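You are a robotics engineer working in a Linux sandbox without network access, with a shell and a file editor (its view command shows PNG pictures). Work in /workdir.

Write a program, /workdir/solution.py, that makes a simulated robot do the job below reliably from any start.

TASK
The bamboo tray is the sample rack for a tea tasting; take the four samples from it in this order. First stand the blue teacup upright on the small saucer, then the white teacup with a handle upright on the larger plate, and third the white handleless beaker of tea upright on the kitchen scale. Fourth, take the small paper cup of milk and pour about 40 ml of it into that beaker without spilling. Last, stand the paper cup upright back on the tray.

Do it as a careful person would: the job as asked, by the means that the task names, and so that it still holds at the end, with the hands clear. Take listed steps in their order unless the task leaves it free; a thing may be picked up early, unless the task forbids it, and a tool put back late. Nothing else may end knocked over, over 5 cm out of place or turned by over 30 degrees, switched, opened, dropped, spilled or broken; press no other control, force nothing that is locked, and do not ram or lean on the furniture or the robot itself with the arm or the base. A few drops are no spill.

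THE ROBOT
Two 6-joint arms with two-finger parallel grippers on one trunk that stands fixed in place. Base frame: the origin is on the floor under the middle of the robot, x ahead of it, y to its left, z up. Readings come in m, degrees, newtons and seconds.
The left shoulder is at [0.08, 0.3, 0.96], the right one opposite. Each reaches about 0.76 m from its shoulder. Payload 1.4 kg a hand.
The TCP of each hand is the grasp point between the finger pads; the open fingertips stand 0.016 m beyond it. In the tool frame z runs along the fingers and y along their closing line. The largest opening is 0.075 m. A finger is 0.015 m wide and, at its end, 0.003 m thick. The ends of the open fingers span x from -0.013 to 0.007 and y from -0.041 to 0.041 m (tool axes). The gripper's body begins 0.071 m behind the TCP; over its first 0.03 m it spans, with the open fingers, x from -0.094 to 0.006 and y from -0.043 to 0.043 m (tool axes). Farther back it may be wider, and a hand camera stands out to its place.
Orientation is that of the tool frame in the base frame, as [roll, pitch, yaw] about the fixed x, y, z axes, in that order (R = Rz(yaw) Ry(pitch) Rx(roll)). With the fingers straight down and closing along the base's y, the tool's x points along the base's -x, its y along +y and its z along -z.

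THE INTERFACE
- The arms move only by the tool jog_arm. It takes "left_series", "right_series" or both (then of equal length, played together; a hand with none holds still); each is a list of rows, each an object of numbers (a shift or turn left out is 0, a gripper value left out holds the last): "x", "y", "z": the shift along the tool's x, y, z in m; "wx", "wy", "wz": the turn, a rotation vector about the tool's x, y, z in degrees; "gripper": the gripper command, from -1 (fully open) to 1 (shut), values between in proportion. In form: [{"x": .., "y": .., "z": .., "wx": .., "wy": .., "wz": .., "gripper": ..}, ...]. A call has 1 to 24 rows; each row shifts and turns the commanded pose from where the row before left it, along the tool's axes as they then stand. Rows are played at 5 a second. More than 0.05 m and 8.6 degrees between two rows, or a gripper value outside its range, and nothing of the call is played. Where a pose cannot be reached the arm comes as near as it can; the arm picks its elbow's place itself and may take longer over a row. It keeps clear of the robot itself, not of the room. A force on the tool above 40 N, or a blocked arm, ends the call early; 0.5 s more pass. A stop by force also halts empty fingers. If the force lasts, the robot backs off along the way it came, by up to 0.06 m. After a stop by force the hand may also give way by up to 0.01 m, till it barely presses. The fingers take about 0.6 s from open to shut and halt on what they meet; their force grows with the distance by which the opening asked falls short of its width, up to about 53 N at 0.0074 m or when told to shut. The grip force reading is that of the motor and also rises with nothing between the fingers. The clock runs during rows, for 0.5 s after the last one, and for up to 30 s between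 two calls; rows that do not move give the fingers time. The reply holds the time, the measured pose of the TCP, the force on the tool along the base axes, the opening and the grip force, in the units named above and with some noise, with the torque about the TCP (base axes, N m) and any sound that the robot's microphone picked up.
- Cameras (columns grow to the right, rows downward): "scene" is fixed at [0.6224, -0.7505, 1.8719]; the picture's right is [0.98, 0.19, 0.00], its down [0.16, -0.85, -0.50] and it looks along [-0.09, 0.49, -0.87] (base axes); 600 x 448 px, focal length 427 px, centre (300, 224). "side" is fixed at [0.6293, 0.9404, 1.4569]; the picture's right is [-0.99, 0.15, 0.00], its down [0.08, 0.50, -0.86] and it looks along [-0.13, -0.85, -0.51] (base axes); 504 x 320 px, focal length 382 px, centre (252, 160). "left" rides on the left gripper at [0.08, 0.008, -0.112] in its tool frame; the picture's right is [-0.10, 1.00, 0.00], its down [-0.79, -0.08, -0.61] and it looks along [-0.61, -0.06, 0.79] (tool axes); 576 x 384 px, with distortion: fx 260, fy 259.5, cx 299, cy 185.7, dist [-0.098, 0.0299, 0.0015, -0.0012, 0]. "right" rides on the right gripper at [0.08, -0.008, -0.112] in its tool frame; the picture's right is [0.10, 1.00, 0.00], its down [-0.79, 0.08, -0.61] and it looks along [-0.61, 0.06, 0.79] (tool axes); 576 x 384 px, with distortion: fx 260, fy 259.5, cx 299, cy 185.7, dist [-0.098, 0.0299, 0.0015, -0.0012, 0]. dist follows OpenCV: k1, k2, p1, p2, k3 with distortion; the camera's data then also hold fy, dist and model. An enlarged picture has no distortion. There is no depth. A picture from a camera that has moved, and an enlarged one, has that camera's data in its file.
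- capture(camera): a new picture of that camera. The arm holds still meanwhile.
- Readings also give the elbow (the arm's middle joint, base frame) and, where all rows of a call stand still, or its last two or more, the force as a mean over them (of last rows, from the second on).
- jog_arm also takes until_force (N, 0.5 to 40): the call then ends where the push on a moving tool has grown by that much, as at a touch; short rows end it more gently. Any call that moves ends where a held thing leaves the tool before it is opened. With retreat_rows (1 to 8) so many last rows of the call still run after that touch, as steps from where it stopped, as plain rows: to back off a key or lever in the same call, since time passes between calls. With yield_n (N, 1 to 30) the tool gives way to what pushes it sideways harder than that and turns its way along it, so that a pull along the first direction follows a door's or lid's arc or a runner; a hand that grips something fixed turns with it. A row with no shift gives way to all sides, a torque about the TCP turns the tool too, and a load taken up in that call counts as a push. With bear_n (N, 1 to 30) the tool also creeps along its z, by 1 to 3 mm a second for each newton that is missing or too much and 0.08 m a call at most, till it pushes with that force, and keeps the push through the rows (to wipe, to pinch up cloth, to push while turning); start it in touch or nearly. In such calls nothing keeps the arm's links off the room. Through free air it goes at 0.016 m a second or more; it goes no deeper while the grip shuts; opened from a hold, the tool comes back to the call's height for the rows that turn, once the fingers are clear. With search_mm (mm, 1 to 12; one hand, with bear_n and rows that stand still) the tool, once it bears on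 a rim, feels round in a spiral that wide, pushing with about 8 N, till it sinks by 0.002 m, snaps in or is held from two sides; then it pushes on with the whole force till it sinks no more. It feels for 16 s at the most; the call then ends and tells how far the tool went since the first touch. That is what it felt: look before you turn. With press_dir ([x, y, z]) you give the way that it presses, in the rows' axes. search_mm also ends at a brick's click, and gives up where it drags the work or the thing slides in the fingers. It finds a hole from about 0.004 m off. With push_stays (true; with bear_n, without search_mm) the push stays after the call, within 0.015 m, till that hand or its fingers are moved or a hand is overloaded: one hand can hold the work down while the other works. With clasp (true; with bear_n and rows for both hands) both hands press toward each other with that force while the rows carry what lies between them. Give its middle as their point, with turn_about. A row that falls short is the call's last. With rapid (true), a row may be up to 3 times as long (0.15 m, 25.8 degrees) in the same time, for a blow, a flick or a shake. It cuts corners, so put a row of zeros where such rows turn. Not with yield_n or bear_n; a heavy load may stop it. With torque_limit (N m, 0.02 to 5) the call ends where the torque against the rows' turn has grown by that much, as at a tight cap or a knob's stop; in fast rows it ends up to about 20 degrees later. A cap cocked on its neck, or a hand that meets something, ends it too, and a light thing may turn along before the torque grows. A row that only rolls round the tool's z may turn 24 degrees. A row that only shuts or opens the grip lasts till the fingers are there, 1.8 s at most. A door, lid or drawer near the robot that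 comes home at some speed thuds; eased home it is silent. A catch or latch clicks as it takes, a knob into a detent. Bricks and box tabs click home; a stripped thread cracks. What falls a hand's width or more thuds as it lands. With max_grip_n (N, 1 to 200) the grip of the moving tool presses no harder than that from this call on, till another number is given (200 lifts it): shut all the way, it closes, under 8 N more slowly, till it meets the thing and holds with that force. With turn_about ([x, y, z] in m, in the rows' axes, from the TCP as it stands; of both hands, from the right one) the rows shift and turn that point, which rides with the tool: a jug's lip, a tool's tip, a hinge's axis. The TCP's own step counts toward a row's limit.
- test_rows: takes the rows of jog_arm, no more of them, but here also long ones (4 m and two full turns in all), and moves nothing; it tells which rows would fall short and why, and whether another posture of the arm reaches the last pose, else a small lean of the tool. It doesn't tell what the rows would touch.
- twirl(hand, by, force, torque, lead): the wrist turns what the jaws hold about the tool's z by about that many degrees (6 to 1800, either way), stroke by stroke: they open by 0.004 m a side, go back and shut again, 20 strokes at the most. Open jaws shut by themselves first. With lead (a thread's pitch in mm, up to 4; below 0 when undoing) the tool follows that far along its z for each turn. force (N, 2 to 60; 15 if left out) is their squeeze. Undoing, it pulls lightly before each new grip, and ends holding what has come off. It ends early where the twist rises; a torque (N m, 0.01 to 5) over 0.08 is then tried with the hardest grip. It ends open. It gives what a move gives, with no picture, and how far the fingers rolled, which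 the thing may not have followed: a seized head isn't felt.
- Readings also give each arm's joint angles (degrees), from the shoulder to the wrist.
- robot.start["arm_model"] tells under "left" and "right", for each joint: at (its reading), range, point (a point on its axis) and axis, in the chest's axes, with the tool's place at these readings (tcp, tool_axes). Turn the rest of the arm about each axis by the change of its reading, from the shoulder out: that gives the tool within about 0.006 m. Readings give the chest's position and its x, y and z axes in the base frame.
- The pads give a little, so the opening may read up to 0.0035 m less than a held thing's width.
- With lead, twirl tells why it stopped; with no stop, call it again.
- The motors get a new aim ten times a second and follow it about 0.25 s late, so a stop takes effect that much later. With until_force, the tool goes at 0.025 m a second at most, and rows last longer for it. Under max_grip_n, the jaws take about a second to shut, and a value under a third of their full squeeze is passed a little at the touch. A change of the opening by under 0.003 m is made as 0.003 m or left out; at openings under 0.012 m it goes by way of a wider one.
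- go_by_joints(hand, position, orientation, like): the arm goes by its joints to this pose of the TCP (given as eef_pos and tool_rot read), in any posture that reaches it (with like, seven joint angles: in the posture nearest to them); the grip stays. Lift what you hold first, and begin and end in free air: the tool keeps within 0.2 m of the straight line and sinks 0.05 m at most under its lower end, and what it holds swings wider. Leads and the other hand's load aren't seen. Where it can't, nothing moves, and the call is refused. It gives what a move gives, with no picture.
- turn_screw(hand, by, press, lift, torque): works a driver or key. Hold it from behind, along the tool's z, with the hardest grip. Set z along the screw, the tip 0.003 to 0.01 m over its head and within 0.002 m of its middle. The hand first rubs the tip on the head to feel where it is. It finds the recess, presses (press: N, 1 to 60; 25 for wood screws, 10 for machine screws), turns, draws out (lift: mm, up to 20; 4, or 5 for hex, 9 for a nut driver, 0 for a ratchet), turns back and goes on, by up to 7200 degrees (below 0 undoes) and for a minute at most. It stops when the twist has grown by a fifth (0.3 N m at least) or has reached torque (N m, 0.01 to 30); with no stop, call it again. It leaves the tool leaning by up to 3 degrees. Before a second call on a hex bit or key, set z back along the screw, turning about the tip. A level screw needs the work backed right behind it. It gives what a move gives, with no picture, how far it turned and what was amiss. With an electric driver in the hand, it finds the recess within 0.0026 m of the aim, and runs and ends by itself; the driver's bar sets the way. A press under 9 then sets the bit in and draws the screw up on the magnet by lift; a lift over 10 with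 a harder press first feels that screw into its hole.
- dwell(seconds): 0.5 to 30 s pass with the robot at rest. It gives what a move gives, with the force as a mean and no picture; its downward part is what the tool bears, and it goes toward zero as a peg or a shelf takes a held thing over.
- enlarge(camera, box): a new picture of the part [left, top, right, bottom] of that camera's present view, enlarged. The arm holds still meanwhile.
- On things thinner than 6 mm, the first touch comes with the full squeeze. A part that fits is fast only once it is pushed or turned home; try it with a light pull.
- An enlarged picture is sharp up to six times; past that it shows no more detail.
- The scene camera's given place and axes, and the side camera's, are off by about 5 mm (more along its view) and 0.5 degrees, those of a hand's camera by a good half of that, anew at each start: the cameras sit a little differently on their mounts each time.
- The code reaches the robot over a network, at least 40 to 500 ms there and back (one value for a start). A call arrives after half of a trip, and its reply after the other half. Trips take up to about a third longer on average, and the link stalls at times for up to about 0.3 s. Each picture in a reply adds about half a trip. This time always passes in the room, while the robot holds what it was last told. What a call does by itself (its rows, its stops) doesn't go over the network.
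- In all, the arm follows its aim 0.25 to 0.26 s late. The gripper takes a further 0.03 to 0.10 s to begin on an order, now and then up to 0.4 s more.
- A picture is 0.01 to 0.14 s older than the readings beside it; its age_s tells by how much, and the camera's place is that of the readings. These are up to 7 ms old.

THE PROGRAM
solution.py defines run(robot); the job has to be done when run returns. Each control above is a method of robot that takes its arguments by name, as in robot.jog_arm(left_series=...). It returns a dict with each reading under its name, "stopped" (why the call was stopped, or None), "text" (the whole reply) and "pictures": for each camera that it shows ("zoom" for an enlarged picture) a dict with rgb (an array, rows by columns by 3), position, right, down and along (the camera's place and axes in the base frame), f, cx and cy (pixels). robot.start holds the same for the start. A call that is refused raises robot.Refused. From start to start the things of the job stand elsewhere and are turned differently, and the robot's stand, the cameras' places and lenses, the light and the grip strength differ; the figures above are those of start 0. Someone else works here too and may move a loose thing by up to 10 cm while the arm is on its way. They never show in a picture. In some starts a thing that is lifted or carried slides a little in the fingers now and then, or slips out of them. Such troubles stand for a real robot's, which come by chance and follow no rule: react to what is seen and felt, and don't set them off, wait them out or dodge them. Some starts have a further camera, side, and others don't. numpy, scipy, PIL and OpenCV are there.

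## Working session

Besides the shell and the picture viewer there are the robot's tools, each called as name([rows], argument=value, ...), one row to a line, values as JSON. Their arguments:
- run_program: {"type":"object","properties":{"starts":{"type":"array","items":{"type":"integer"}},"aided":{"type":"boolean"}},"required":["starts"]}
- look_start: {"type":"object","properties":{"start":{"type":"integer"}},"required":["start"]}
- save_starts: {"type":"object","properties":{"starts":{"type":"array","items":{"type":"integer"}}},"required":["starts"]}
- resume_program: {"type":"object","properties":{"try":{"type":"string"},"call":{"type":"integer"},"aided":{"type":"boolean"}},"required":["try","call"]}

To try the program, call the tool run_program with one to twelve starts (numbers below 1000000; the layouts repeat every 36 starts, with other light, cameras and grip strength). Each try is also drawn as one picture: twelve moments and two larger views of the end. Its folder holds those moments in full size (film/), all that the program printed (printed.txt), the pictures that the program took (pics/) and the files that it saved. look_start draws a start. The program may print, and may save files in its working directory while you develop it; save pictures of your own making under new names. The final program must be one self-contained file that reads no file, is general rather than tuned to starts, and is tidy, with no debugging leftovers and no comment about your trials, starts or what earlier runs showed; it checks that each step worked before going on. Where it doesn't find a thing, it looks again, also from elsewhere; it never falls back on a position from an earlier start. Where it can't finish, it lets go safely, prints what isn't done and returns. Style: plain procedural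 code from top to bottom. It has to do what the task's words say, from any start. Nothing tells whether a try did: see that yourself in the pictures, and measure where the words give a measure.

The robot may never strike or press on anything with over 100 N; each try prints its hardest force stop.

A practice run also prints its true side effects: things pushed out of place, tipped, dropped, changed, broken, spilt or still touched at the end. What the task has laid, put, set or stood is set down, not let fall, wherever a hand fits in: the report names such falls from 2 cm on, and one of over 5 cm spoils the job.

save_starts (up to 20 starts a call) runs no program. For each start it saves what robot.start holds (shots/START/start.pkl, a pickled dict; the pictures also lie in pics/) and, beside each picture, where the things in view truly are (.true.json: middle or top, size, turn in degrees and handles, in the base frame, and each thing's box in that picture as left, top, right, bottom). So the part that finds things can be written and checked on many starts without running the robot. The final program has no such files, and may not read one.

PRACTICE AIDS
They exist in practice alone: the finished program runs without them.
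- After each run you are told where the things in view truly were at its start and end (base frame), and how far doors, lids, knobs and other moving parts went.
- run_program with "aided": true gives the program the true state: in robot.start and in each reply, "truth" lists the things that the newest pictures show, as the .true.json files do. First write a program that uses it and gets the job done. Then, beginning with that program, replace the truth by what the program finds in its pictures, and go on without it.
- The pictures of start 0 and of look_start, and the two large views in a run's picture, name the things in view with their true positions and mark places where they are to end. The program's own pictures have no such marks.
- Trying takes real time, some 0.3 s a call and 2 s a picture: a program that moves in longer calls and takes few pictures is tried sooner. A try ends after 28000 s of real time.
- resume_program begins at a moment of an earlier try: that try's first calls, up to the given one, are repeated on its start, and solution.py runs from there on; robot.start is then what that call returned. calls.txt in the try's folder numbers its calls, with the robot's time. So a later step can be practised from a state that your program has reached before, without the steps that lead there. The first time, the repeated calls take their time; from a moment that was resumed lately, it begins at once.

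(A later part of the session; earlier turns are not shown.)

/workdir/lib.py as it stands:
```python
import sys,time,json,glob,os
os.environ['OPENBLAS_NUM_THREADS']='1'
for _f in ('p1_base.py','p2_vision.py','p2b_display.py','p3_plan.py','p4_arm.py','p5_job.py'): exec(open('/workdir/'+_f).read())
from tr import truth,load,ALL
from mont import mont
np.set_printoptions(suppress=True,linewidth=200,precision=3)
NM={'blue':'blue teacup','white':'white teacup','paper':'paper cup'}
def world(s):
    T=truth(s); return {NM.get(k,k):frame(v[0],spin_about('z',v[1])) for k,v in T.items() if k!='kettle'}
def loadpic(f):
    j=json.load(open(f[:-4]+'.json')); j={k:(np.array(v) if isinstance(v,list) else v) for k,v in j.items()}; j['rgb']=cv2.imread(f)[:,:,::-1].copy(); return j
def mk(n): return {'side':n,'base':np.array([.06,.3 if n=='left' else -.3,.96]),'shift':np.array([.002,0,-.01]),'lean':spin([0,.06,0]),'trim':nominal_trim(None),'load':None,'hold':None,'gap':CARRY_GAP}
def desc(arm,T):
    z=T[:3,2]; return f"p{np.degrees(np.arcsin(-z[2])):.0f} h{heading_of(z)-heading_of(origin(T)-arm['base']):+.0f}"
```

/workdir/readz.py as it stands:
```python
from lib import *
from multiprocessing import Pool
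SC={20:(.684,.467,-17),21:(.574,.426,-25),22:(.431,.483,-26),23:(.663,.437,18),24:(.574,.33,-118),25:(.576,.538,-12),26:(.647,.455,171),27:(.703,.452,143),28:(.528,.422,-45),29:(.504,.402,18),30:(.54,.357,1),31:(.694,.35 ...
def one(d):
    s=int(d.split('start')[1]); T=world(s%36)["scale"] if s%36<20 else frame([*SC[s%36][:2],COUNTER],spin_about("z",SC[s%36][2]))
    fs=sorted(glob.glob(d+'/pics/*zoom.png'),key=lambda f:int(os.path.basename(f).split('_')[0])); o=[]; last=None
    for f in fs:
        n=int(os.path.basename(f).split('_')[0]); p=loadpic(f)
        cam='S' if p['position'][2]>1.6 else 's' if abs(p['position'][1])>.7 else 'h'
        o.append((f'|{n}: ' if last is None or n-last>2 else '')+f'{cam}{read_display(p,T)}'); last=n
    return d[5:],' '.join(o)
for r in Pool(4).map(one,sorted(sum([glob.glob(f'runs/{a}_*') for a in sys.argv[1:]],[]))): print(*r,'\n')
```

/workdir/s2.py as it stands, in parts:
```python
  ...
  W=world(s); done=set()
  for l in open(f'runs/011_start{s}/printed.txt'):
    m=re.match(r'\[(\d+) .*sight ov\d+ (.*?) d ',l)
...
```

View /workdir/runs/030_start31415/film.png

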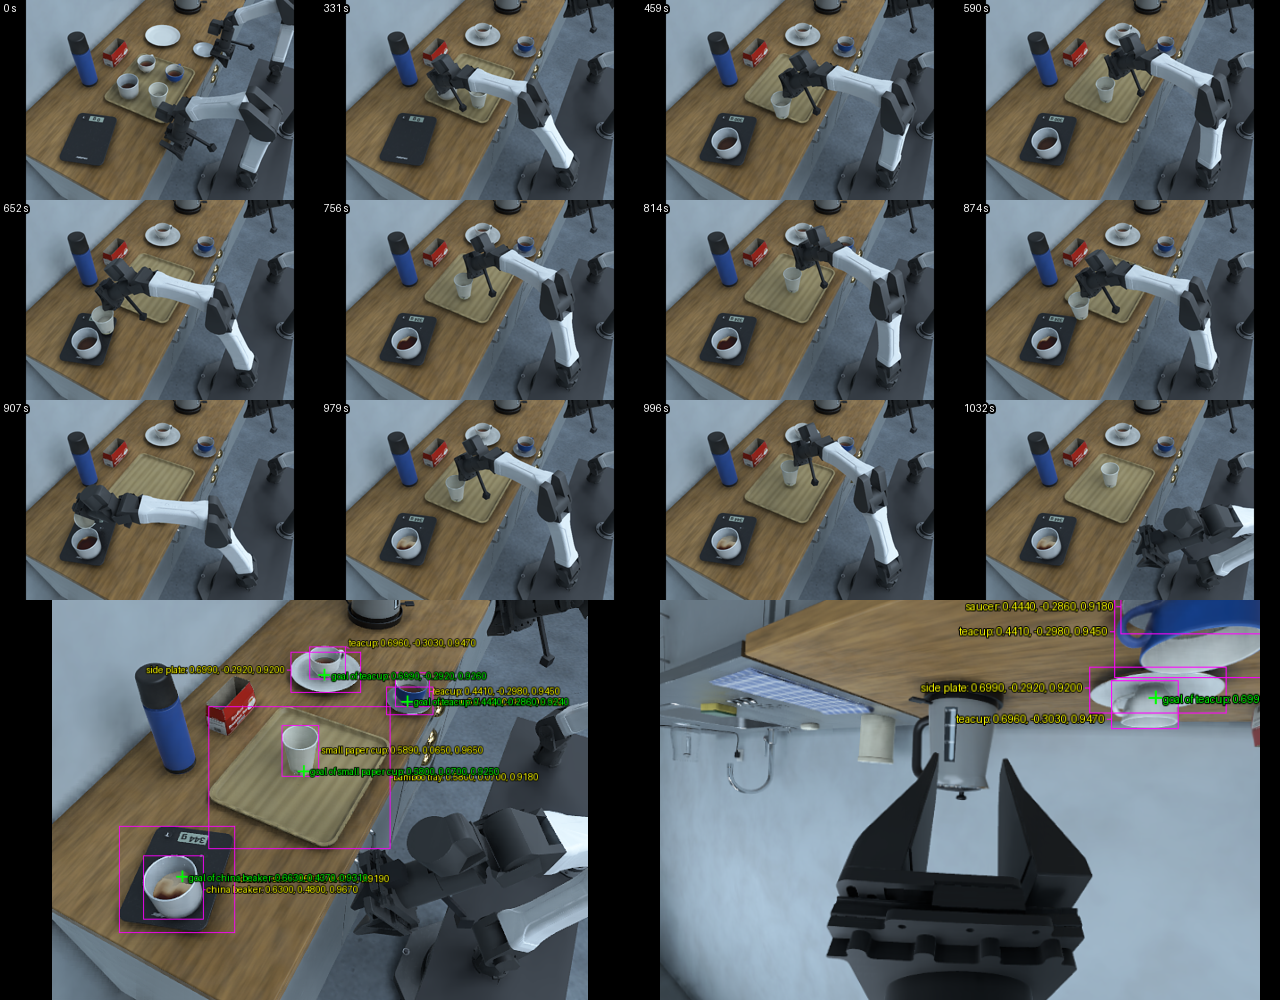

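View /workdir/runs/030_start54321/film.png

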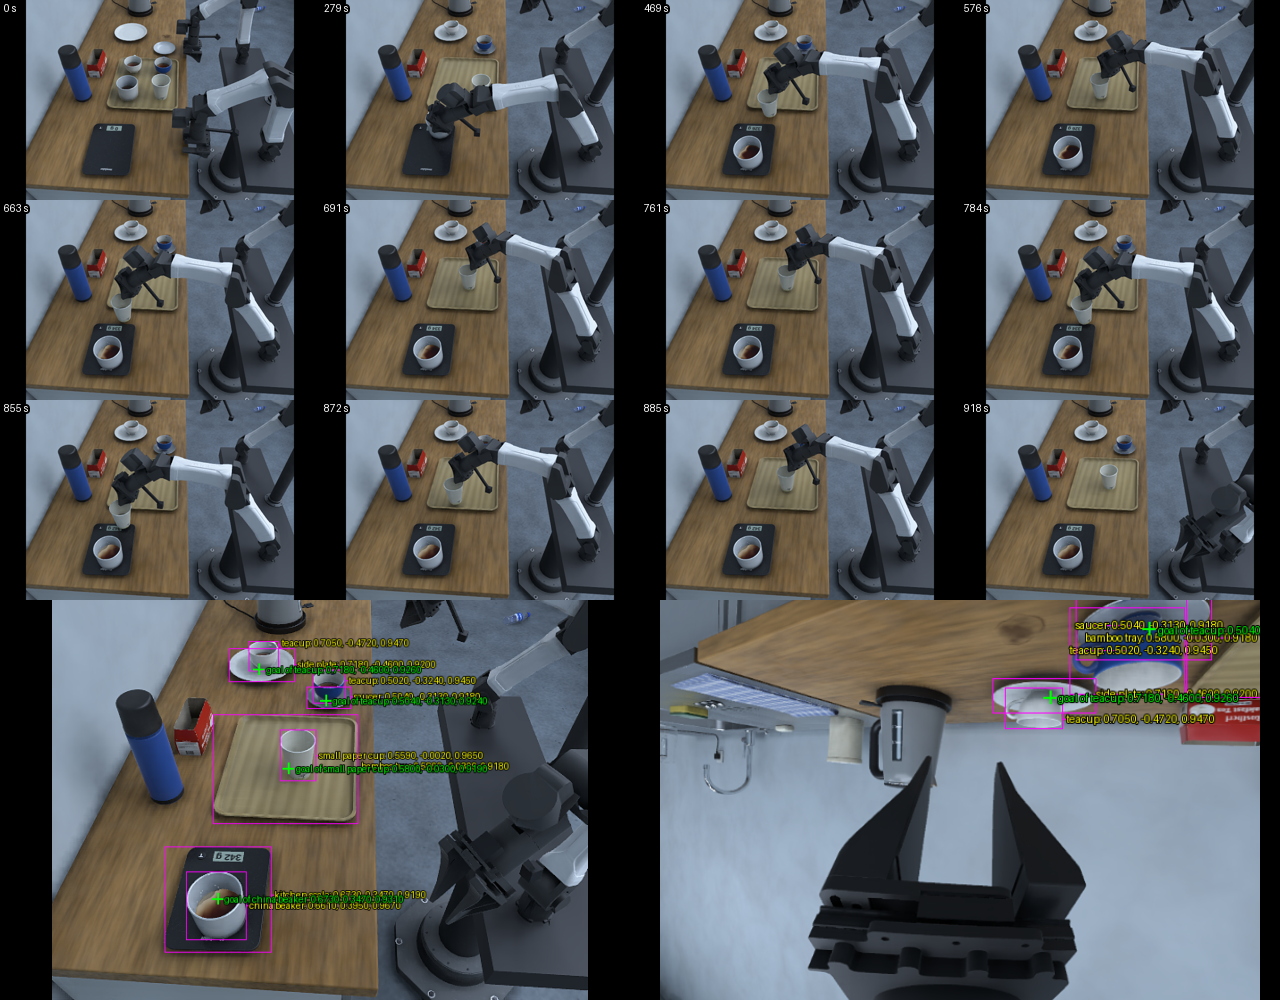

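run_program(starts=[360000,144002,720003,252004,900006,540007,108008,612009,468010,828011,396012,684013], aided=false)

```text
start 360000: the program ran to its end; ended at 642 s after 448 calls; force stops 0; side effects: none; picture: runs/031_start360000/film.png
truly, at the start (base frame, m): teacup middle [0.5, -0.122, 0.947], turned -90.0 degrees; saucer middle [0.44, -0.416, 0.918], turned -84.0 degrees; teacup middle [0.65, -0.122, 0.947], turned -90.0 degrees; side plate middle [0.666, -0.452, 0.92], turned 138.0 degrees; china beaker middle [0.65, 0.06, 0.955], turned 90.0 degrees; kitchen scale middle [0.654, 0.374, 0.919], turned -4.0 degrees; small paper cup middle [0.5, 0.06, 0.965], turned 90.0 degrees; bamboo tray middle [0.58, -0.03, 0.918], turned 90.0 degrees; left crockery cupboard door middle [0.427, 0.254, 0.51], turned to 0.0 degrees (shut 0.0, open 108.0); right crockery cupboard door middle [0.427, -0.194, 0.51], turned to 0.0 degrees (shut 0.0, open 108.0)
truly, at the end (base frame, m): teacup middle [0.436, -0.427, 0.945], turned -116.0 degrees; saucer middle [0.44, -0.416, 0.918], turned -84.0 degrees; teacup middle [0.66, -0.459, 0.947], turned -113.0 degrees; side plate middle [0.666, -0.452, 0.92], turned 138.0 degrees; china beaker middle [0.646, 0.393, 0.967], turned 119.0 degrees; kitchen scale middle [0.654, 0.374, 0.919], turned -4.0 degrees; small paper cup middle [0.581, -0.024, 0.965], turned 80.0 degrees; bamboo tray middle [0.58, -0.03, 0.918], turned 90.0 degrees
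truly, parts that move: left crockery cupboard door turns from 0 (shut) to 108 (open) degrees: 0 at the start, 0 to 0 on the way, 0 at the end; right crockery cupboard door turns from 0 (shut) to 108 (open) degrees: 0 at the start, 0 to 0 on the way, 0 at the end; kitchen scale tare button slides from 0 (shut) to 2 (open) mm: -0 at the start, -0 to -0 on the way, -0 at the end; kettle lid turns from 0 (shut) to 82 (open) degrees: -0 at the start, -0 to -0 on the way, -0 at the end
The scale gained 39 g of milk.

start 144002: the program ran to its end; ended at 559 s after 477 calls; force stops 0; side effects: none; picture: runs/031_start144002/film.png
truly, at the start (base frame, m): teacup middle [0.5, -0.022, 0.947], turned -90.0 degrees; saucer middle [0.467, -0.297, 0.918], turned -38.0 degrees; teacup middle [0.65, -0.022, 0.947], turned -90.0 degrees; side plate middle [0.738, -0.316, 0.92], turned -82.0 degrees; china beaker middle [0.65, 0.16, 0.955], turned 90.0 degrees; kitchen scale middle [0.593, 0.423, 0.919], turned -46.0 degrees; small paper cup middle [0.5, 0.16, 0.965], turned 90.0 degrees; bamboo tray middle [0.58, 0.07, 0.918], turned 90.0 degrees; kitchen scale tare button middle [0.569, 0.324, 0.929], slid to -0.0 (shut 0.0, open 0.002); left crockery cupboard door middle [0.427, 0.354, 0.51], turned to 0.0 degrees (shut 0.0, open 108.0); right crockery cupboard door middle [0.427, -0.094, 0.51], turned to 0.0 degrees (shut 0.0, open 108.0)
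truly, at the end (base frame, m): teacup middle [0.466, -0.303, 0.945], turned -85.0 degrees; saucer middle [0.467, -0.297, 0.918], turned -38.0 degrees; teacup middle [0.726, -0.338, 0.947], turned -103.0 degrees; side plate middle [0.738, -0.316, 0.92], turned -82.0 degrees; china beaker middle [0.6, 0.442, 0.967], turned 116.0 degrees; kitchen scale middle [0.593, 0.423, 0.919], turned -46.0 degrees; small paper cup middle [0.593, 0.065, 0.965], turned 80.0 degrees; bamboo tray middle [0.58, 0.07, 0.918], turned 90.0 degrees; kitchen scale tare button middle [0.569, 0.324, 0.929], slid to -0.0 (shut 0.0, open 0.002)
truly, parts that move: kitchen scale tare button slides from 0 (shut) to 2 (open) mm: -0 at the start, -0 to -0 on the way, -0 at the end; left crockery cupboard door turns from 0 (shut) to 108 (open) degrees: 0 at the start, 0 to 0 on the way, 0 at the end; right crockery cupboard door turns from 0 (shut) to 108 (open) degrees: 0 at the start, 0 to 0 on the way, 0 at the end; kettle lid turns from 0 (shut) to 82 (open) degrees: -0 at the start, -0 to -0 on the way, -0 at the end; kettle switch turns from 0 (shut) to 14 (open) degrees: 0 at the start, 0 to 0 on the way, 0 at the end
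The scale gained 43 g of milk.

start 720003: the program ran to its end; ended at 521 s after 490 calls; force stops 0; side effects: none; picture: runs/031_start720003/film.png
truly, at the start (base frame, m): teacup middle [0.5, -0.022, 0.947], turned -90.0 degrees; saucer middle [0.442, -0.306, 0.918], turned 143.0 degrees; teacup middle [0.65, -0.022, 0.947], turned -90.0 degrees; side plate middle [0.727, -0.315, 0.92], turned -52.0 degrees; china beaker middle [0.65, 0.16, 0.955], turned 90.0 degrees; kitchen scale middle [0.523, 0.442, 0.919], turned -109.0 degrees; small paper cup middle [0.5, 0.16, 0.965], turned 90.0 degrees; bamboo tray middle [0.58, 0.07, 0.918], turned 90.0 degrees; kitchen scale tare button middle [0.424, 0.417, 0.929], slid to -0.0 (shut 0.0, open 0.002); left crockery cupboard door middle [0.427, 0.354, 0.51], turned to 0.0 degrees (shut 0.0, open 108.0); right crockery cupboard door middle [0.427, -0.094, 0.51], turned to 0.0 degrees (shut 0.0, open 108.0)
truly, at the end (base frame, m): teacup middle [0.44, -0.319, 0.945], turned -106.0 degrees; saucer middle [0.442, -0.306, 0.918], turned 143.0 degrees; teacup middle [0.727, -0.322, 0.947], turned -102.0 degrees; side plate middle [0.727, -0.315, 0.92], turned -52.0 degrees; china beaker middle [0.537, 0.444, 0.967], turned 122.0 degrees; kitchen scale middle [0.523, 0.442, 0.919], turned -109.0 degrees; small paper cup middle [0.588, 0.07, 0.965], turned 76.0 degrees; bamboo tray middle [0.58, 0.07, 0.918], turned 90.0 degrees; kitchen scale tare button middle [0.424, 0.417, 0.929], slid to -0.0 (shut 0.0, open 0.002)
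truly, parts that move: kitchen scale tare button slides from 0 (shut) to 2 (open) mm: -0 at the start, -0 to -0 on the way, -0 at the end; left crockery cupboard door turns from 0 (shut) to 108 (open) degrees: 0 at the start, 0 to 0 on the way, 0 at the end; right crockery cupboard door turns from 0 (shut) to 108 (open) degrees: 0 at the start, 0 to 0 on the way, 0 at the end; kettle switch turns from 0 (shut) to 14 (open) degrees: 0 at the start, 0 to 0 on the way, 0 at the end; kettle lid turns from 0 (shut) to 82 (open) degrees: -0 at the start, -0 to -0 on the way, -0 at the end; top supply unit drawer slides from 0 (shut) to 475 (open) mm: 0 at the start, 0 to 0 on the way, 0 at the end
The scale gained 41 g of milk.

start 252004: the program ran to its end; ended at 611 s after 456 calls; force stops 0; side effects: none; picture: runs/031_start252004/film.png
truly, at the start (base frame, m): teacup middle [0.5, -0.072, 0.947], turned -90.0 degrees; saucer middle [0.475, -0.345, 0.918], turned 33.0 degrees; teacup middle [0.65, -0.072, 0.947], turned -90.0 degrees; side plate middle [0.718, -0.403, 0.92], turned -110.0 degrees; china beaker middle [0.65, 0.11, 0.955], turned 90.0 degrees; kitchen scale middle [0.597, 0.435, 0.919], turned 59.0 degrees; small paper cup middle [0.5, 0.11, 0.965], turned 90.0 degrees; bamboo tray middle [0.58, 0.02, 0.918], turned 90.0 degrees; left crockery cupboard door middle [0.427, 0.304, 0.51], turned to 0.0 degrees (shut 0.0, open 108.0); kitchen scale tare button middle [0.699, 0.438, 0.929], slid to -0.0 (shut 0.0, open 0.002); right crockery cupboard door middle [0.427, -0.144, 0.51], turned to 0.0 degrees (shut 0.0, open 108.0)
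truly, at the end (base frame, m): teacup middle [0.47, -0.359, 0.945], turned -114.0 degrees; saucer middle [0.475, -0.345, 0.918], turned 33.0 degrees; teacup middle [0.705, -0.416, 0.947], turned -98.0 degrees; side plate middle [0.718, -0.403, 0.92], turned -110.0 degrees; china beaker middle [0.58, 0.445, 0.967], turned 126.0 degrees; kitchen scale middle [0.597, 0.435, 0.919], turned 59.0 degrees; small paper cup middle [0.564, 0.032, 0.965], turned 85.0 degrees; bamboo tray middle [0.58, 0.02, 0.918], turned 90.0 degrees; kitchen scale tare button middle [0.699, 0.438, 0.929], slid to -0.0 (shut 0.0, open 0.002)
truly, parts that move: left crockery cupboard door turns from 0 (shut) to 108 (open) degrees: 0 at the start, 0 to 0 on the way, 0 at the end; kitchen scale tare button slides from 0 (shut) to 2 (open) mm: -0 at the start, -0 to -0 on the way, -0 at the end; right crockery cupboard door turns from 0 (shut) to 108 (open) degrees: 0 at the start, 0 to 0 on the way, 0 at the end; kettle lid turns from 0 (shut) to 82 (open) degrees: -0 at the start, -0 to -0 on the way, -0 at the end
The scale gained 41 g of milk.

start 900006: the program ran to its end; ended at 512 s after 461 calls; force stops 0; side effects: none; picture: runs/031_start900006/film.png
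truly, at the start (base frame, m): teacup middle [0.5, -0.022, 0.947], turned -90.0 degrees; saucer middle [0.479, -0.259, 0.918], turned -51.0 degrees; teacup middle [0.65, -0.022, 0.947], turned -90.0 degrees; side plate middle [0.699, -0.392, 0.92], turned -103.0 degrees; china beaker middle [0.65, 0.16, 0.955], turned 90.0 degrees; kitchen scale middle [0.502, 0.429, 0.919], turned 89.0 degrees; small paper cup middle [0.5, 0.16, 0.965], turned 90.0 degrees; bamboo tray middle [0.58, 0.07, 0.918], turned 90.0 degrees; kitchen scale tare button middle [0.589, 0.482, 0.929], slid to -0.0 (shut 0.0, open 0.002); left crockery cupboard door middle [0.427, 0.354, 0.51], turned to 0.0 degrees (shut 0.0, open 108.0); right crockery cupboard door middle [0.427, -0.094, 0.51], turned to 0.0 degrees (shut 0.0, open 108.0)
truly, at the end (base frame, m): teacup middle [0.476, -0.271, 0.945], turned -97.0 degrees; saucer middle [0.479, -0.259, 0.918], turned -51.0 degrees; teacup middle [0.692, -0.404, 0.947], turned -131.0 degrees; side plate middle [0.698, -0.392, 0.92], turned -104.0 degrees; china beaker middle [0.483, 0.426, 0.967], turned 134.0 degrees; kitchen scale middle [0.502, 0.429, 0.919], turned 89.0 degrees; small paper cup middle [0.58, 0.075, 0.965], turned 82.0 degrees; bamboo tray middle [0.58, 0.07, 0.918], turned 90.0 degrees; kitchen scale tare button middle [0.589, 0.483, 0.929], slid to -0.0 (shut 0.0, open 0.002)
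truly, parts that move: kitchen scale tare button slides from 0 (shut) to 2 (open) mm: -0 at the start, -0 to -0 on the way, -0 at the end; left crockery cupboard door turns from 0 (shut) to 108 (open) degrees: 0 at the start, 0 to 0 on the way, 0 at the end; right crockery cupboard door turns from 0 (shut) to 108 (open) degrees: 0 at the start, 0 to 0 on the way, 0 at the end; kettle switch turns from 0 (shut) to 14 (open) degrees: 0 at the start, 0 to 0 on the way, 0 at the end; kettle lid turns from 0 (shut) to 82 (open) degrees: -0 at the start, -0 to -0 on the way, -0 at the end; second supply unit drawer slides from 0 (shut) to 475 (open) mm: 0 at the start, 0 to 0 on the way, 0 at the end
The scale gained 40 g of milk.

start 540007: the program ran to its end; ended at 482 s after 452 calls; force stops 0; side effects: none; picture: runs/031_start540007/film.png
truly, at the start (base frame, m): teacup middle [0.45, -0.022, 0.947], turned -90.0 degrees; saucer middle [0.458, -0.288, 0.918], turned 15.0 degrees; teacup middle [0.6, -0.022, 0.947], turned -90.0 degrees; side plate middle [0.77, -0.249, 0.92], turned -97.0 degrees; china beaker middle [0.6, 0.16, 0.955], turned 90.0 degrees; kitchen scale middle [0.617, 0.396, 0.919], turned -68.0 degrees; small paper cup middle [0.45, 0.16, 0.965], turned 90.0 degrees; bamboo tray middle [0.53, 0.07, 0.918], turned 90.0 degrees; kitchen scale tare button middle [0.558, 0.313, 0.929], slid to -0.0 (shut 0.0, open 0.002); kettle switch middle [0.551, -0.717, 0.948], turned to 0.0 degrees (shut 0.0, open 14.0)
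truly, at the end (base frame, m): teacup middle [0.453, -0.299, 0.945], turned -109.0 degrees; saucer middle [0.458, -0.288, 0.918], turned 15.0 degrees; teacup middle [0.744, -0.25, 0.947], turned -76.0 degrees; side plate middle [0.77, -0.249, 0.92], turned -97.0 degrees; china beaker middle [0.637, 0.394, 0.967], turned 125.0 degrees; kitchen scale middle [0.617, 0.396, 0.919], turned -68.0 degrees; small paper cup middle [0.529, 0.079, 0.965], turned 83.0 degrees; bamboo tray middle [0.53, 0.07, 0.918], turned 90.0 degrees; kitchen scale tare button middle [0.558, 0.313, 0.929], slid to -0.0 (shut 0.0, open 0.002); kettle switch middle [0.551, -0.717, 0.948], turned to 0.0 degrees (shut 0.0, open 14.0); kettle lid middle [0.649, -0.665, 1.125], turned to -0.0 degrees (shut 0.0, open 82.0); kettle middle [0.648, -0.693, 1.024], turned -90.0 degrees; kettle base middle [0.648, -0.662, 0.921], turned -90.0 degrees
truly, parts that move: kitchen scale tare button slides from 0 (shut) to 2 (open) mm: -0 at the start, -0 to -0 on the way, -0 at the end; kettle switch turns from 0 (shut) to 14 (open) degrees: 0 at the start, 0 to 0 on the way, 0 at the end; kettle lid turns from 0 (shut) to 82 (open) degrees: -0 at the start, -0 to -0 on the way, -0 at the end
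The scale gained 42 g of milk.

start 108008: the program ran to its end; ended at 735 s after 604 calls; force stops 0; side effects: none; picture: runs/031_start108008/film.png
truly, at the start (base frame, m): teacup middle [0.45, 0.028, 0.947], turned -90.0 degrees; saucer middle [0.397, -0.224, 0.918], turned -146.0 degrees; teacup middle [0.6, 0.028, 0.947], turned -90.0 degrees; side plate middle [0.713, -0.254, 0.92], turned 81.0 degrees; china beaker middle [0.6, 0.21, 0.955], turned 90.0 degrees; kitchen scale middle [0.432, 0.513, 0.919], turned 2.0 degrees; small paper cup middle [0.45, 0.21, 0.965], turned 90.0 degrees; bamboo tray middle [0.53, 0.12, 0.918], turned 90.0 degrees; kitchen scale tare button middle [0.491, 0.429, 0.929], slid to -0.0 (shut 0.0, open 0.002); kettle switch middle [0.551, -0.667, 0.948], turned to 0.0 degrees (shut 0.0, open 14.0); top supply unit drawer middle [0.575, -0.58, 0.779], slid to 0.0 (shut 0.0, open 0.475); kettle lid middle [0.649, -0.615, 1.125], turned to -0.0 degrees (shut 0.0, open 82.0); kettle middle [0.648, -0.643, 1.024], turned -90.0 degrees
truly, at the end (base frame, m): teacup middle [0.396, -0.234, 0.945], turned -107.0 degrees; saucer middle [0.397, -0.224, 0.918], turned -146.0 degrees; teacup middle [0.694, -0.262, 0.947], turned -111.0 degrees; side plate middle [0.713, -0.254, 0.92], turned 81.0 degrees; china beaker middle [0.424, 0.551, 0.967], turned 147.0 degrees; kitchen scale middle [0.432, 0.513, 0.919], turned 2.0 degrees; small paper cup middle [0.528, 0.122, 0.965], turned 73.0 degrees; bamboo tray middle [0.53, 0.12, 0.918], turned 90.0 degrees; kitchen scale tare button middle [0.491, 0.429, 0.929], slid to -0.0 (shut 0.0, open 0.002); kettle switch middle [0.551, -0.667, 0.948], turned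 to 0.0 degrees (shut 0.0, open 14.0); kettle lid middle [0.649, -0.615, 1.125], turned to -0.0 degrees (shut 0.0, open 82.0); kettle middle [0.648, -0.643, 1.024], turned -90.0 degrees; kettle base middle [0.648, -0.612, 0.921], turned -90.0 degrees
truly, parts that move: kitchen scale tare button slides from 0 (shut) to 2 (open) mm: -0 at the start, -0 to -0 on the way, -0 at the end; kettle switch turns from 0 (shut) to 14 (open) degrees: 0 at the start, 0 to 0 on the way, 0 at the end; top supply unit drawer slides from 0 (shut) to 475 (open) mm: 0 at the start, 0 to 0 on the way, 0 at the end; kettle lid turns from 0 (shut) to 82 (open) degrees: -0 at the start, -0 to -0 on the way, -0 at the end
The scale gained 46 g of milk.

start 612009: the program ran to its end; ended at 468 s after 420 calls; force stops 0; side effects: none; picture: runs/031_start612009/film.png
truly, at the start (base frame, m): teacup middle [0.5, 0.028, 0.947], turned -90.0 degrees; saucer middle [0.474, -0.248, 0.918], turned -75.0 degrees; teacup middle [0.65, 0.028, 0.947], turned -90.0 degrees; side plate middle [0.696, -0.232, 0.92], turned -105.0 degrees; china beaker middle [0.65, 0.21, 0.955], turned 90.0 degrees; kitchen scale middle [0.499, 0.449, 0.919], turned 14.0 degrees; small paper cup middle [0.5, 0.21, 0.965], turned 90.0 degrees; bamboo tray middle [0.58, 0.12, 0.918], turned 90.0 degrees; kitchen scale tare button middle [0.574, 0.38, 0.929], slid to -0.0 (shut 0.0, open 0.002); left crockery cupboard door middle [0.427, 0.404, 0.51], turned to 0.0 degrees (shut 0.0, open 108.0); top supply unit drawer middle [0.625, -0.58, 0.779], slid to 0.0 (shut 0.0, open 0.475)
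truly, at the end (base frame, m): teacup middle [0.471, -0.26, 0.945], turned -102.0 degrees; saucer middle [0.474, -0.248, 0.918], turned -75.0 degrees; teacup middle [0.696, -0.231, 0.947], turned -91.0 degrees; side plate middle [0.696, -0.232, 0.92], turned -105.0 degrees; china beaker middle [0.486, 0.484, 0.967], turned 129.0 degrees; kitchen scale middle [0.499, 0.449, 0.919], turned 14.0 degrees; small paper cup middle [0.579, 0.125, 0.965], turned 76.0 degrees; bamboo tray middle [0.58, 0.12, 0.918], turned 90.0 degrees; kitchen scale tare button middle [0.574, 0.38, 0.929], slid to -0.0 (shut 0.0, open 0.002); kettle switch middle [0.601, -0.667, 0.948], turned to 0.0 degrees (shut 0.0, open 14.0)
truly, parts that move: kitchen scale tare button slides from 0 (shut) to 2 (open) mm: -0 at the start, -0 to -0 on the way, -0 at the end; left crockery cupboard door turns from 0 (shut) to 108 (open) degrees: 0 at the start, 0 to 0 on the way, 0 at the end; top supply unit drawer slides from 0 (shut) to 475 (open) mm: 0 at the start, 0 to 0 on the way, 0 at the end; kettle switch turns from 0 (shut) to 14 (open) degrees: 0 at the start, 0 to 0 on the way, 0 at the end; kettle lid turns from 0 (shut) to 82 (open) degrees: -0 at the start, -0 to -0 on the way, -0 at the end
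The scale gained 44 g of milk.

start 468010: the program ran to its end; ended at 630 s after 455 calls; force stops 0; side effects: none; picture: runs/031_start468010/film.png
truly, at the start (base frame, m): teacup middle [0.5, -0.022, 0.947], turned -90.0 degrees; saucer middle [0.492, -0.264, 0.918], turned -180.0 degrees; teacup middle [0.65, -0.022, 0.947], turned -90.0 degrees; side plate middle [0.73, -0.382, 0.92], turned -5.0 degrees; china beaker middle [0.65, 0.16, 0.955], turned 90.0 degrees; kitchen scale middle [0.494, 0.449, 0.919], turned -42.0 degrees; small paper cup middle [0.5, 0.16, 0.965], turned 90.0 degrees; bamboo tray middle [0.58, 0.07, 0.918], turned 90.0 degrees; kitchen scale tare button middle [0.478, 0.348, 0.929], slid to -0.0 (shut 0.0, open 0.002); left crockery cupboard door middle [0.427, 0.354, 0.51], turned to 0.0 degrees (shut 0.0, open 108.0); right crockery cupboard door middle [0.427, -0.094, 0.51], turned to 0.0 degrees (shut 0.0, open 108.0)
truly, at the end (base frame, m): teacup middle [0.49, -0.275, 0.945], turned -99.0 degrees; saucer middle [0.492, -0.264, 0.918], turned -180.0 degrees; teacup middle [0.709, -0.391, 0.947], turned -122.0 degrees; side plate middle [0.73, -0.382, 0.92], turned -5.0 degrees; china beaker middle [0.504, 0.468, 0.967], turned 132.0 degrees; kitchen scale middle [0.494, 0.449, 0.919], turned -42.0 degrees; small paper cup middle [0.558, 0.093, 0.965], turned 85.0 degrees; bamboo tray middle [0.58, 0.07, 0.918], turned 90.0 degrees; kitchen scale tare button middle [0.478, 0.348, 0.929], slid to -0.0 (shut 0.0, open 0.002)
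truly, parts that move: kitchen scale tare button slides from 0 (shut) to 2 (open) mm: -0 at the start, -0 to -0 on the way, -0 at the end; left crockery cupboard door turns from 0 (shut) to 108 (open) degrees: 0 at the start, 0 to 0 on the way, 0 at the end; right crockery cupboard door turns from 0 (shut) to 108 (open) degrees: 0 at the start, 0 to 0 on the way, 0 at the end; kettle switch turns from 0 (shut) to 14 (open) degrees: 0 at the start, 0 to 0 on the way, 0 at the end; kettle lid turns from 0 (shut) to 82 (open) degrees: -0 at the start, -0 to -0 on the way, -0 at the end; top supply unit drawer slides from 0 (shut) to 475 (open) mm: 0 at the start, 0 to 0 on the way, 0 at the end; second supply unit drawer slides from 0 (shut) to 475 (open) mm: 0 at the start, 0 to 0 on the way, 0 at the end
The scale gained 37 g of milk.

start 828011: the program ran to its end; ended at 534 s after 406 calls; force stops 0; side effects: none; picture: runs/031_start828011/film.png
truly, at the start (base frame, m): teacup middle [0.5, -0.122, 0.947], turned -90.0 degrees; saucer middle [0.491, -0.316, 0.918], turned 5.0 degrees; teacup middle [0.65, -0.122, 0.947], turned -90.0 degrees; side plate middle [0.74, -0.381, 0.92], turned 132.0 degrees; china beaker middle [0.65, 0.06, 0.955], turned 90.0 degrees; kitchen scale middle [0.703, 0.318, 0.919], turned 113.0 degrees; small paper cup middle [0.5, 0.06, 0.965], turned 90.0 degrees; bamboo tray middle [0.58, -0.03, 0.918], turned 90.0 degrees; left crockery cupboard door middle [0.427, 0.254, 0.51], turned to 0.0 degrees (shut 0.0, open 108.0); right crockery cupboard door middle [0.427, -0.194, 0.51], turned to 0.0 degrees (shut 0.0, open 108.0)
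truly, at the end (base frame, m): teacup middle [0.488, -0.327, 0.945], turned -106.0 degrees; saucer middle [0.491, -0.316, 0.918], turned 5.0 degrees; teacup middle [0.726, -0.391, 0.947], turned -99.0 degrees; side plate middle [0.74, -0.381, 0.92], turned 132.0 degrees; china beaker middle [0.67, 0.296, 0.967], turned 111.0 degrees; kitchen scale middle [0.703, 0.318, 0.919], turned 113.0 degrees; small paper cup middle [0.579, -0.023, 0.965], turned 78.0 degrees; bamboo tray middle [0.58, -0.03, 0.918], turned 90.0 degrees
truly, parts that move: left crockery cupboard door turns from 0 (shut) to 108 (open) degrees: 0 at the start, 0 to 0 on the way, 0 at the end; right crockery cupboard door turns from 0 (shut) to 108 (open) degrees: 0 at the start, 0 to 0 on the way, 0 at the end; kettle lid turns from 0 (shut) to 82 (open) degrees: -0 at the start, -0 to -0 on the way, -0 at the end; kitchen scale tare button slides from 0 (shut) to 2 (open) mm: -0 at the start, -0 to -0 on the way, -0 at the end
The scale gained 41 g of milk.

start 396012: the program ran to its end; ended at 483 s after 431 calls; force stops 0; side effects: none; picture: runs/031_start396012/film.png
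truly, at the start (base frame, m): teacup middle [0.45, -0.072, 0.947], turned -90.0 degrees; saucer middle [0.474, -0.26, 0.918], turned 83.0 degrees; teacup middle [0.6, -0.072, 0.947], turned -90.0 degrees; side plate middle [0.74, -0.382, 0.92], turned 173.0 degrees; china beaker middle [0.6, 0.11, 0.955], turned 90.0 degrees; kitchen scale middle [0.447, 0.41, 0.919], turned -167.0 degrees; small paper cup middle [0.45, 0.11, 0.965], turned 90.0 degrees; bamboo tray middle [0.53, 0.02, 0.918], turned 90.0 degrees; kitchen scale tare button middle [0.374, 0.482, 0.929], slid to -0.0 (shut 0.0, open 0.002); kettle switch middle [0.551, -0.767, 0.948], turned to 0.0 degrees (shut 0.0, open 14.0)
truly, at the end (base frame, m): teacup middle [0.472, -0.274, 0.945], turned -100.0 degrees; saucer middle [0.474, -0.26, 0.918], turned 83.0 degrees; teacup middle [0.72, -0.398, 0.947], turned -108.0 degrees; side plate middle [0.74, -0.382, 0.92], turned 173.0 degrees; china beaker middle [0.457, 0.396, 0.967], turned 125.0 degrees; kitchen scale middle [0.447, 0.41, 0.919], turned -167.0 degrees; small paper cup middle [0.532, 0.016, 0.965], turned 69.0 degrees; bamboo tray middle [0.53, 0.02, 0.918], turned 90.0 degrees; kitchen scale tare button middle [0.374, 0.482, 0.929], slid to -0.0 (shut 0.0, open 0.002); kettle switch middle [0.551, -0.767, 0.948], turned to 0.0 degrees (shut 0.0, open 14.0)
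truly, parts that move: kitchen scale tare button slides from 0 (shut) to 2 (open) mm: -0 at the start, -0 to -0 on the way, -0 at the end; kettle switch turns from 0 (shut) to 14 (open) degrees: 0 at the start, 0 to 0 on the way, 0 at the end; kettle lid turns from 0 (shut) to 82 (open) degrees: -0 at the start, -0 to -0 on the way, -0 at the end
The scale gained 43 g of milk.

start 684013: the program ran to its end; ended at 575 s after 443 calls; force stops 0; side effects: none; picture: runs/031_start684013/film.png
truly, at the start (base frame, m): teacup middle [0.5, -0.122, 0.947], turned -90.0 degrees; saucer middle [0.476, -0.452, 0.918], turned -37.0 degrees; teacup middle [0.65, -0.122, 0.947], turned -90.0 degrees; side plate middle [0.721, -0.38, 0.92], turned 30.0 degrees; china beaker middle [0.65, 0.06, 0.955], turned 90.0 degrees; kitchen scale middle [0.711, 0.367, 0.919], turned 109.0 degrees; small paper cup middle [0.5, 0.06, 0.965], turned 90.0 degrees; bamboo tray middle [0.58, -0.03, 0.918], turned 90.0 degrees; left crockery cupboard door middle [0.427, 0.254, 0.51], turned to 0.0 degrees (shut 0.0, open 108.0); right crockery cupboard door middle [0.427, -0.194, 0.51], turned to 0.0 degrees (shut 0.0, open 108.0)
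truly, at the end (base frame, m): teacup middle [0.47, -0.463, 0.945], turned -123.0 degrees; saucer middle [0.476, -0.452, 0.918], turned -37.0 degrees; teacup middle [0.712, -0.401, 0.947], turned -95.0 degrees; side plate middle [0.721, -0.38, 0.92], turned 30.0 degrees; china beaker middle [0.666, 0.365, 0.967], turned 118.0 degrees; kitchen scale middle [0.711, 0.367, 0.919], turned 109.0 degrees; small paper cup middle [0.56, -0.015, 0.965], turned 90.0 degrees; bamboo tray middle [0.58, -0.03, 0.918], turned 90.0 degrees
truly, parts that move: left crockery cupboard door turns from 0 (shut) to 108 (open) degrees: 0 at the start, 0 to 0 on the way, 0 at the end; right crockery cupboard door turns from 0 (shut) to 108 (open) degrees: 0 at the start, 0 to 0 on the way, 0 at the end; top supply unit drawer slides from 0 (shut) to 475 (open) mm: 0 at the start, 0 to 0 on the way, 0 at the end; kettle lid turns from 0 (shut) to 82 (open) degrees: -0 at the start, -0 to -0 on the way, -0 at the end; kettle switch turns from 0 (shut) to 14 (open) degrees: 0 at the start, 0 to 0 on the way, 0 at the end; kitchen scale tare button slides from 0 (shut) to 2 (open) mm: -0 at the start, -0 to -0 on the way, -0 at the end
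The scale gained 42 g of milk.
```

```bash
cd /workdir && python - <<'EOF'
import glob,cv2,numpy as np,os
ds=sorted(glob.glob('runs/029_*')+glob.glob('runs/030_*')+glob.glob('runs/031_*'))
ims=[]
for d in ds:
    f=sorted(glob.glob(d+'/film/*.png'))[-1]; im=cv2.imread(f)
    im=cv2.resize(im,(400,300),interpolation=cv2.INTER_AREA)
    cv2.putText(im,d.split('start')[1],(4,20),0,.7,(0,255,255),2); ims.append(im)
ims+=[np.zeros_like(ims[0])]*(36-len(ims))
for k in range(3):
    cv2.imwrite(f'v/end{k}.png',np.vstack([np.hstack(ims[12*k+4*r:12*k+4*r+4]) for r in range(3)]))
for d in ds:
    t=open(d+'/printed.txt').read().strip().replace('\n',' | ')
    same=open(d+'/solution.py').read()==open('solution.py').read()
    if not t.startswith('The scale') or '|' in t or not same: print(d,same,t)
EOF
python readz.py 031 | awk 'NF{print $1,$2,$3,$4,$5,"...",$(NF-2),$(NF-1),$NF}'
```

```text
runs/029_start20 True Interrupted: the paper cup has slid in the fingers. | The scale gained 43 g of milk.
runs/030_start1001 True Interrupted: the paper cup has slid in the fingers. | The scale gained 44 g of milk.
runs/030_start30 True Interrupted: the beaker has slid in the fingers. | The scale gained 45 g of milk.
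runs/030_start31415 True Interrupted: the left arm can't reach so far. | The scale gained 44 g of milk.
031_start108008 |293: S300 S300 S300 ... S346 S346 S346
031_start144002 |316: S300 S300 S300 ... S343 |443: S343
031_start252004 |277: S300 S300 S300 ... S341 S341 S341
031_start360000 |281: S300 S300 S300 ... S339 S339 S339
031_start396012 |277: SNone s300 s300 ... s343 s343 s343
031_start468010 |287: S300 S300 S300 ... |416: S337 S337
031_start540007 |284: S300 S300 S300 ... S342 S342 S342
031_start612009 |276: S300 S300 S300 ... S344 S344 S344
031_start684013 |283: S300 S300 S300 ... s342 s342 s342
031_start720003 |295: S300 S300 S300 ... S341 S341 S341
031_start828011 |269: S300 S300 S300 ... S341 S341 S341
031_start900006 |311: S300 S300 S300 ... S340 S340 S340
```

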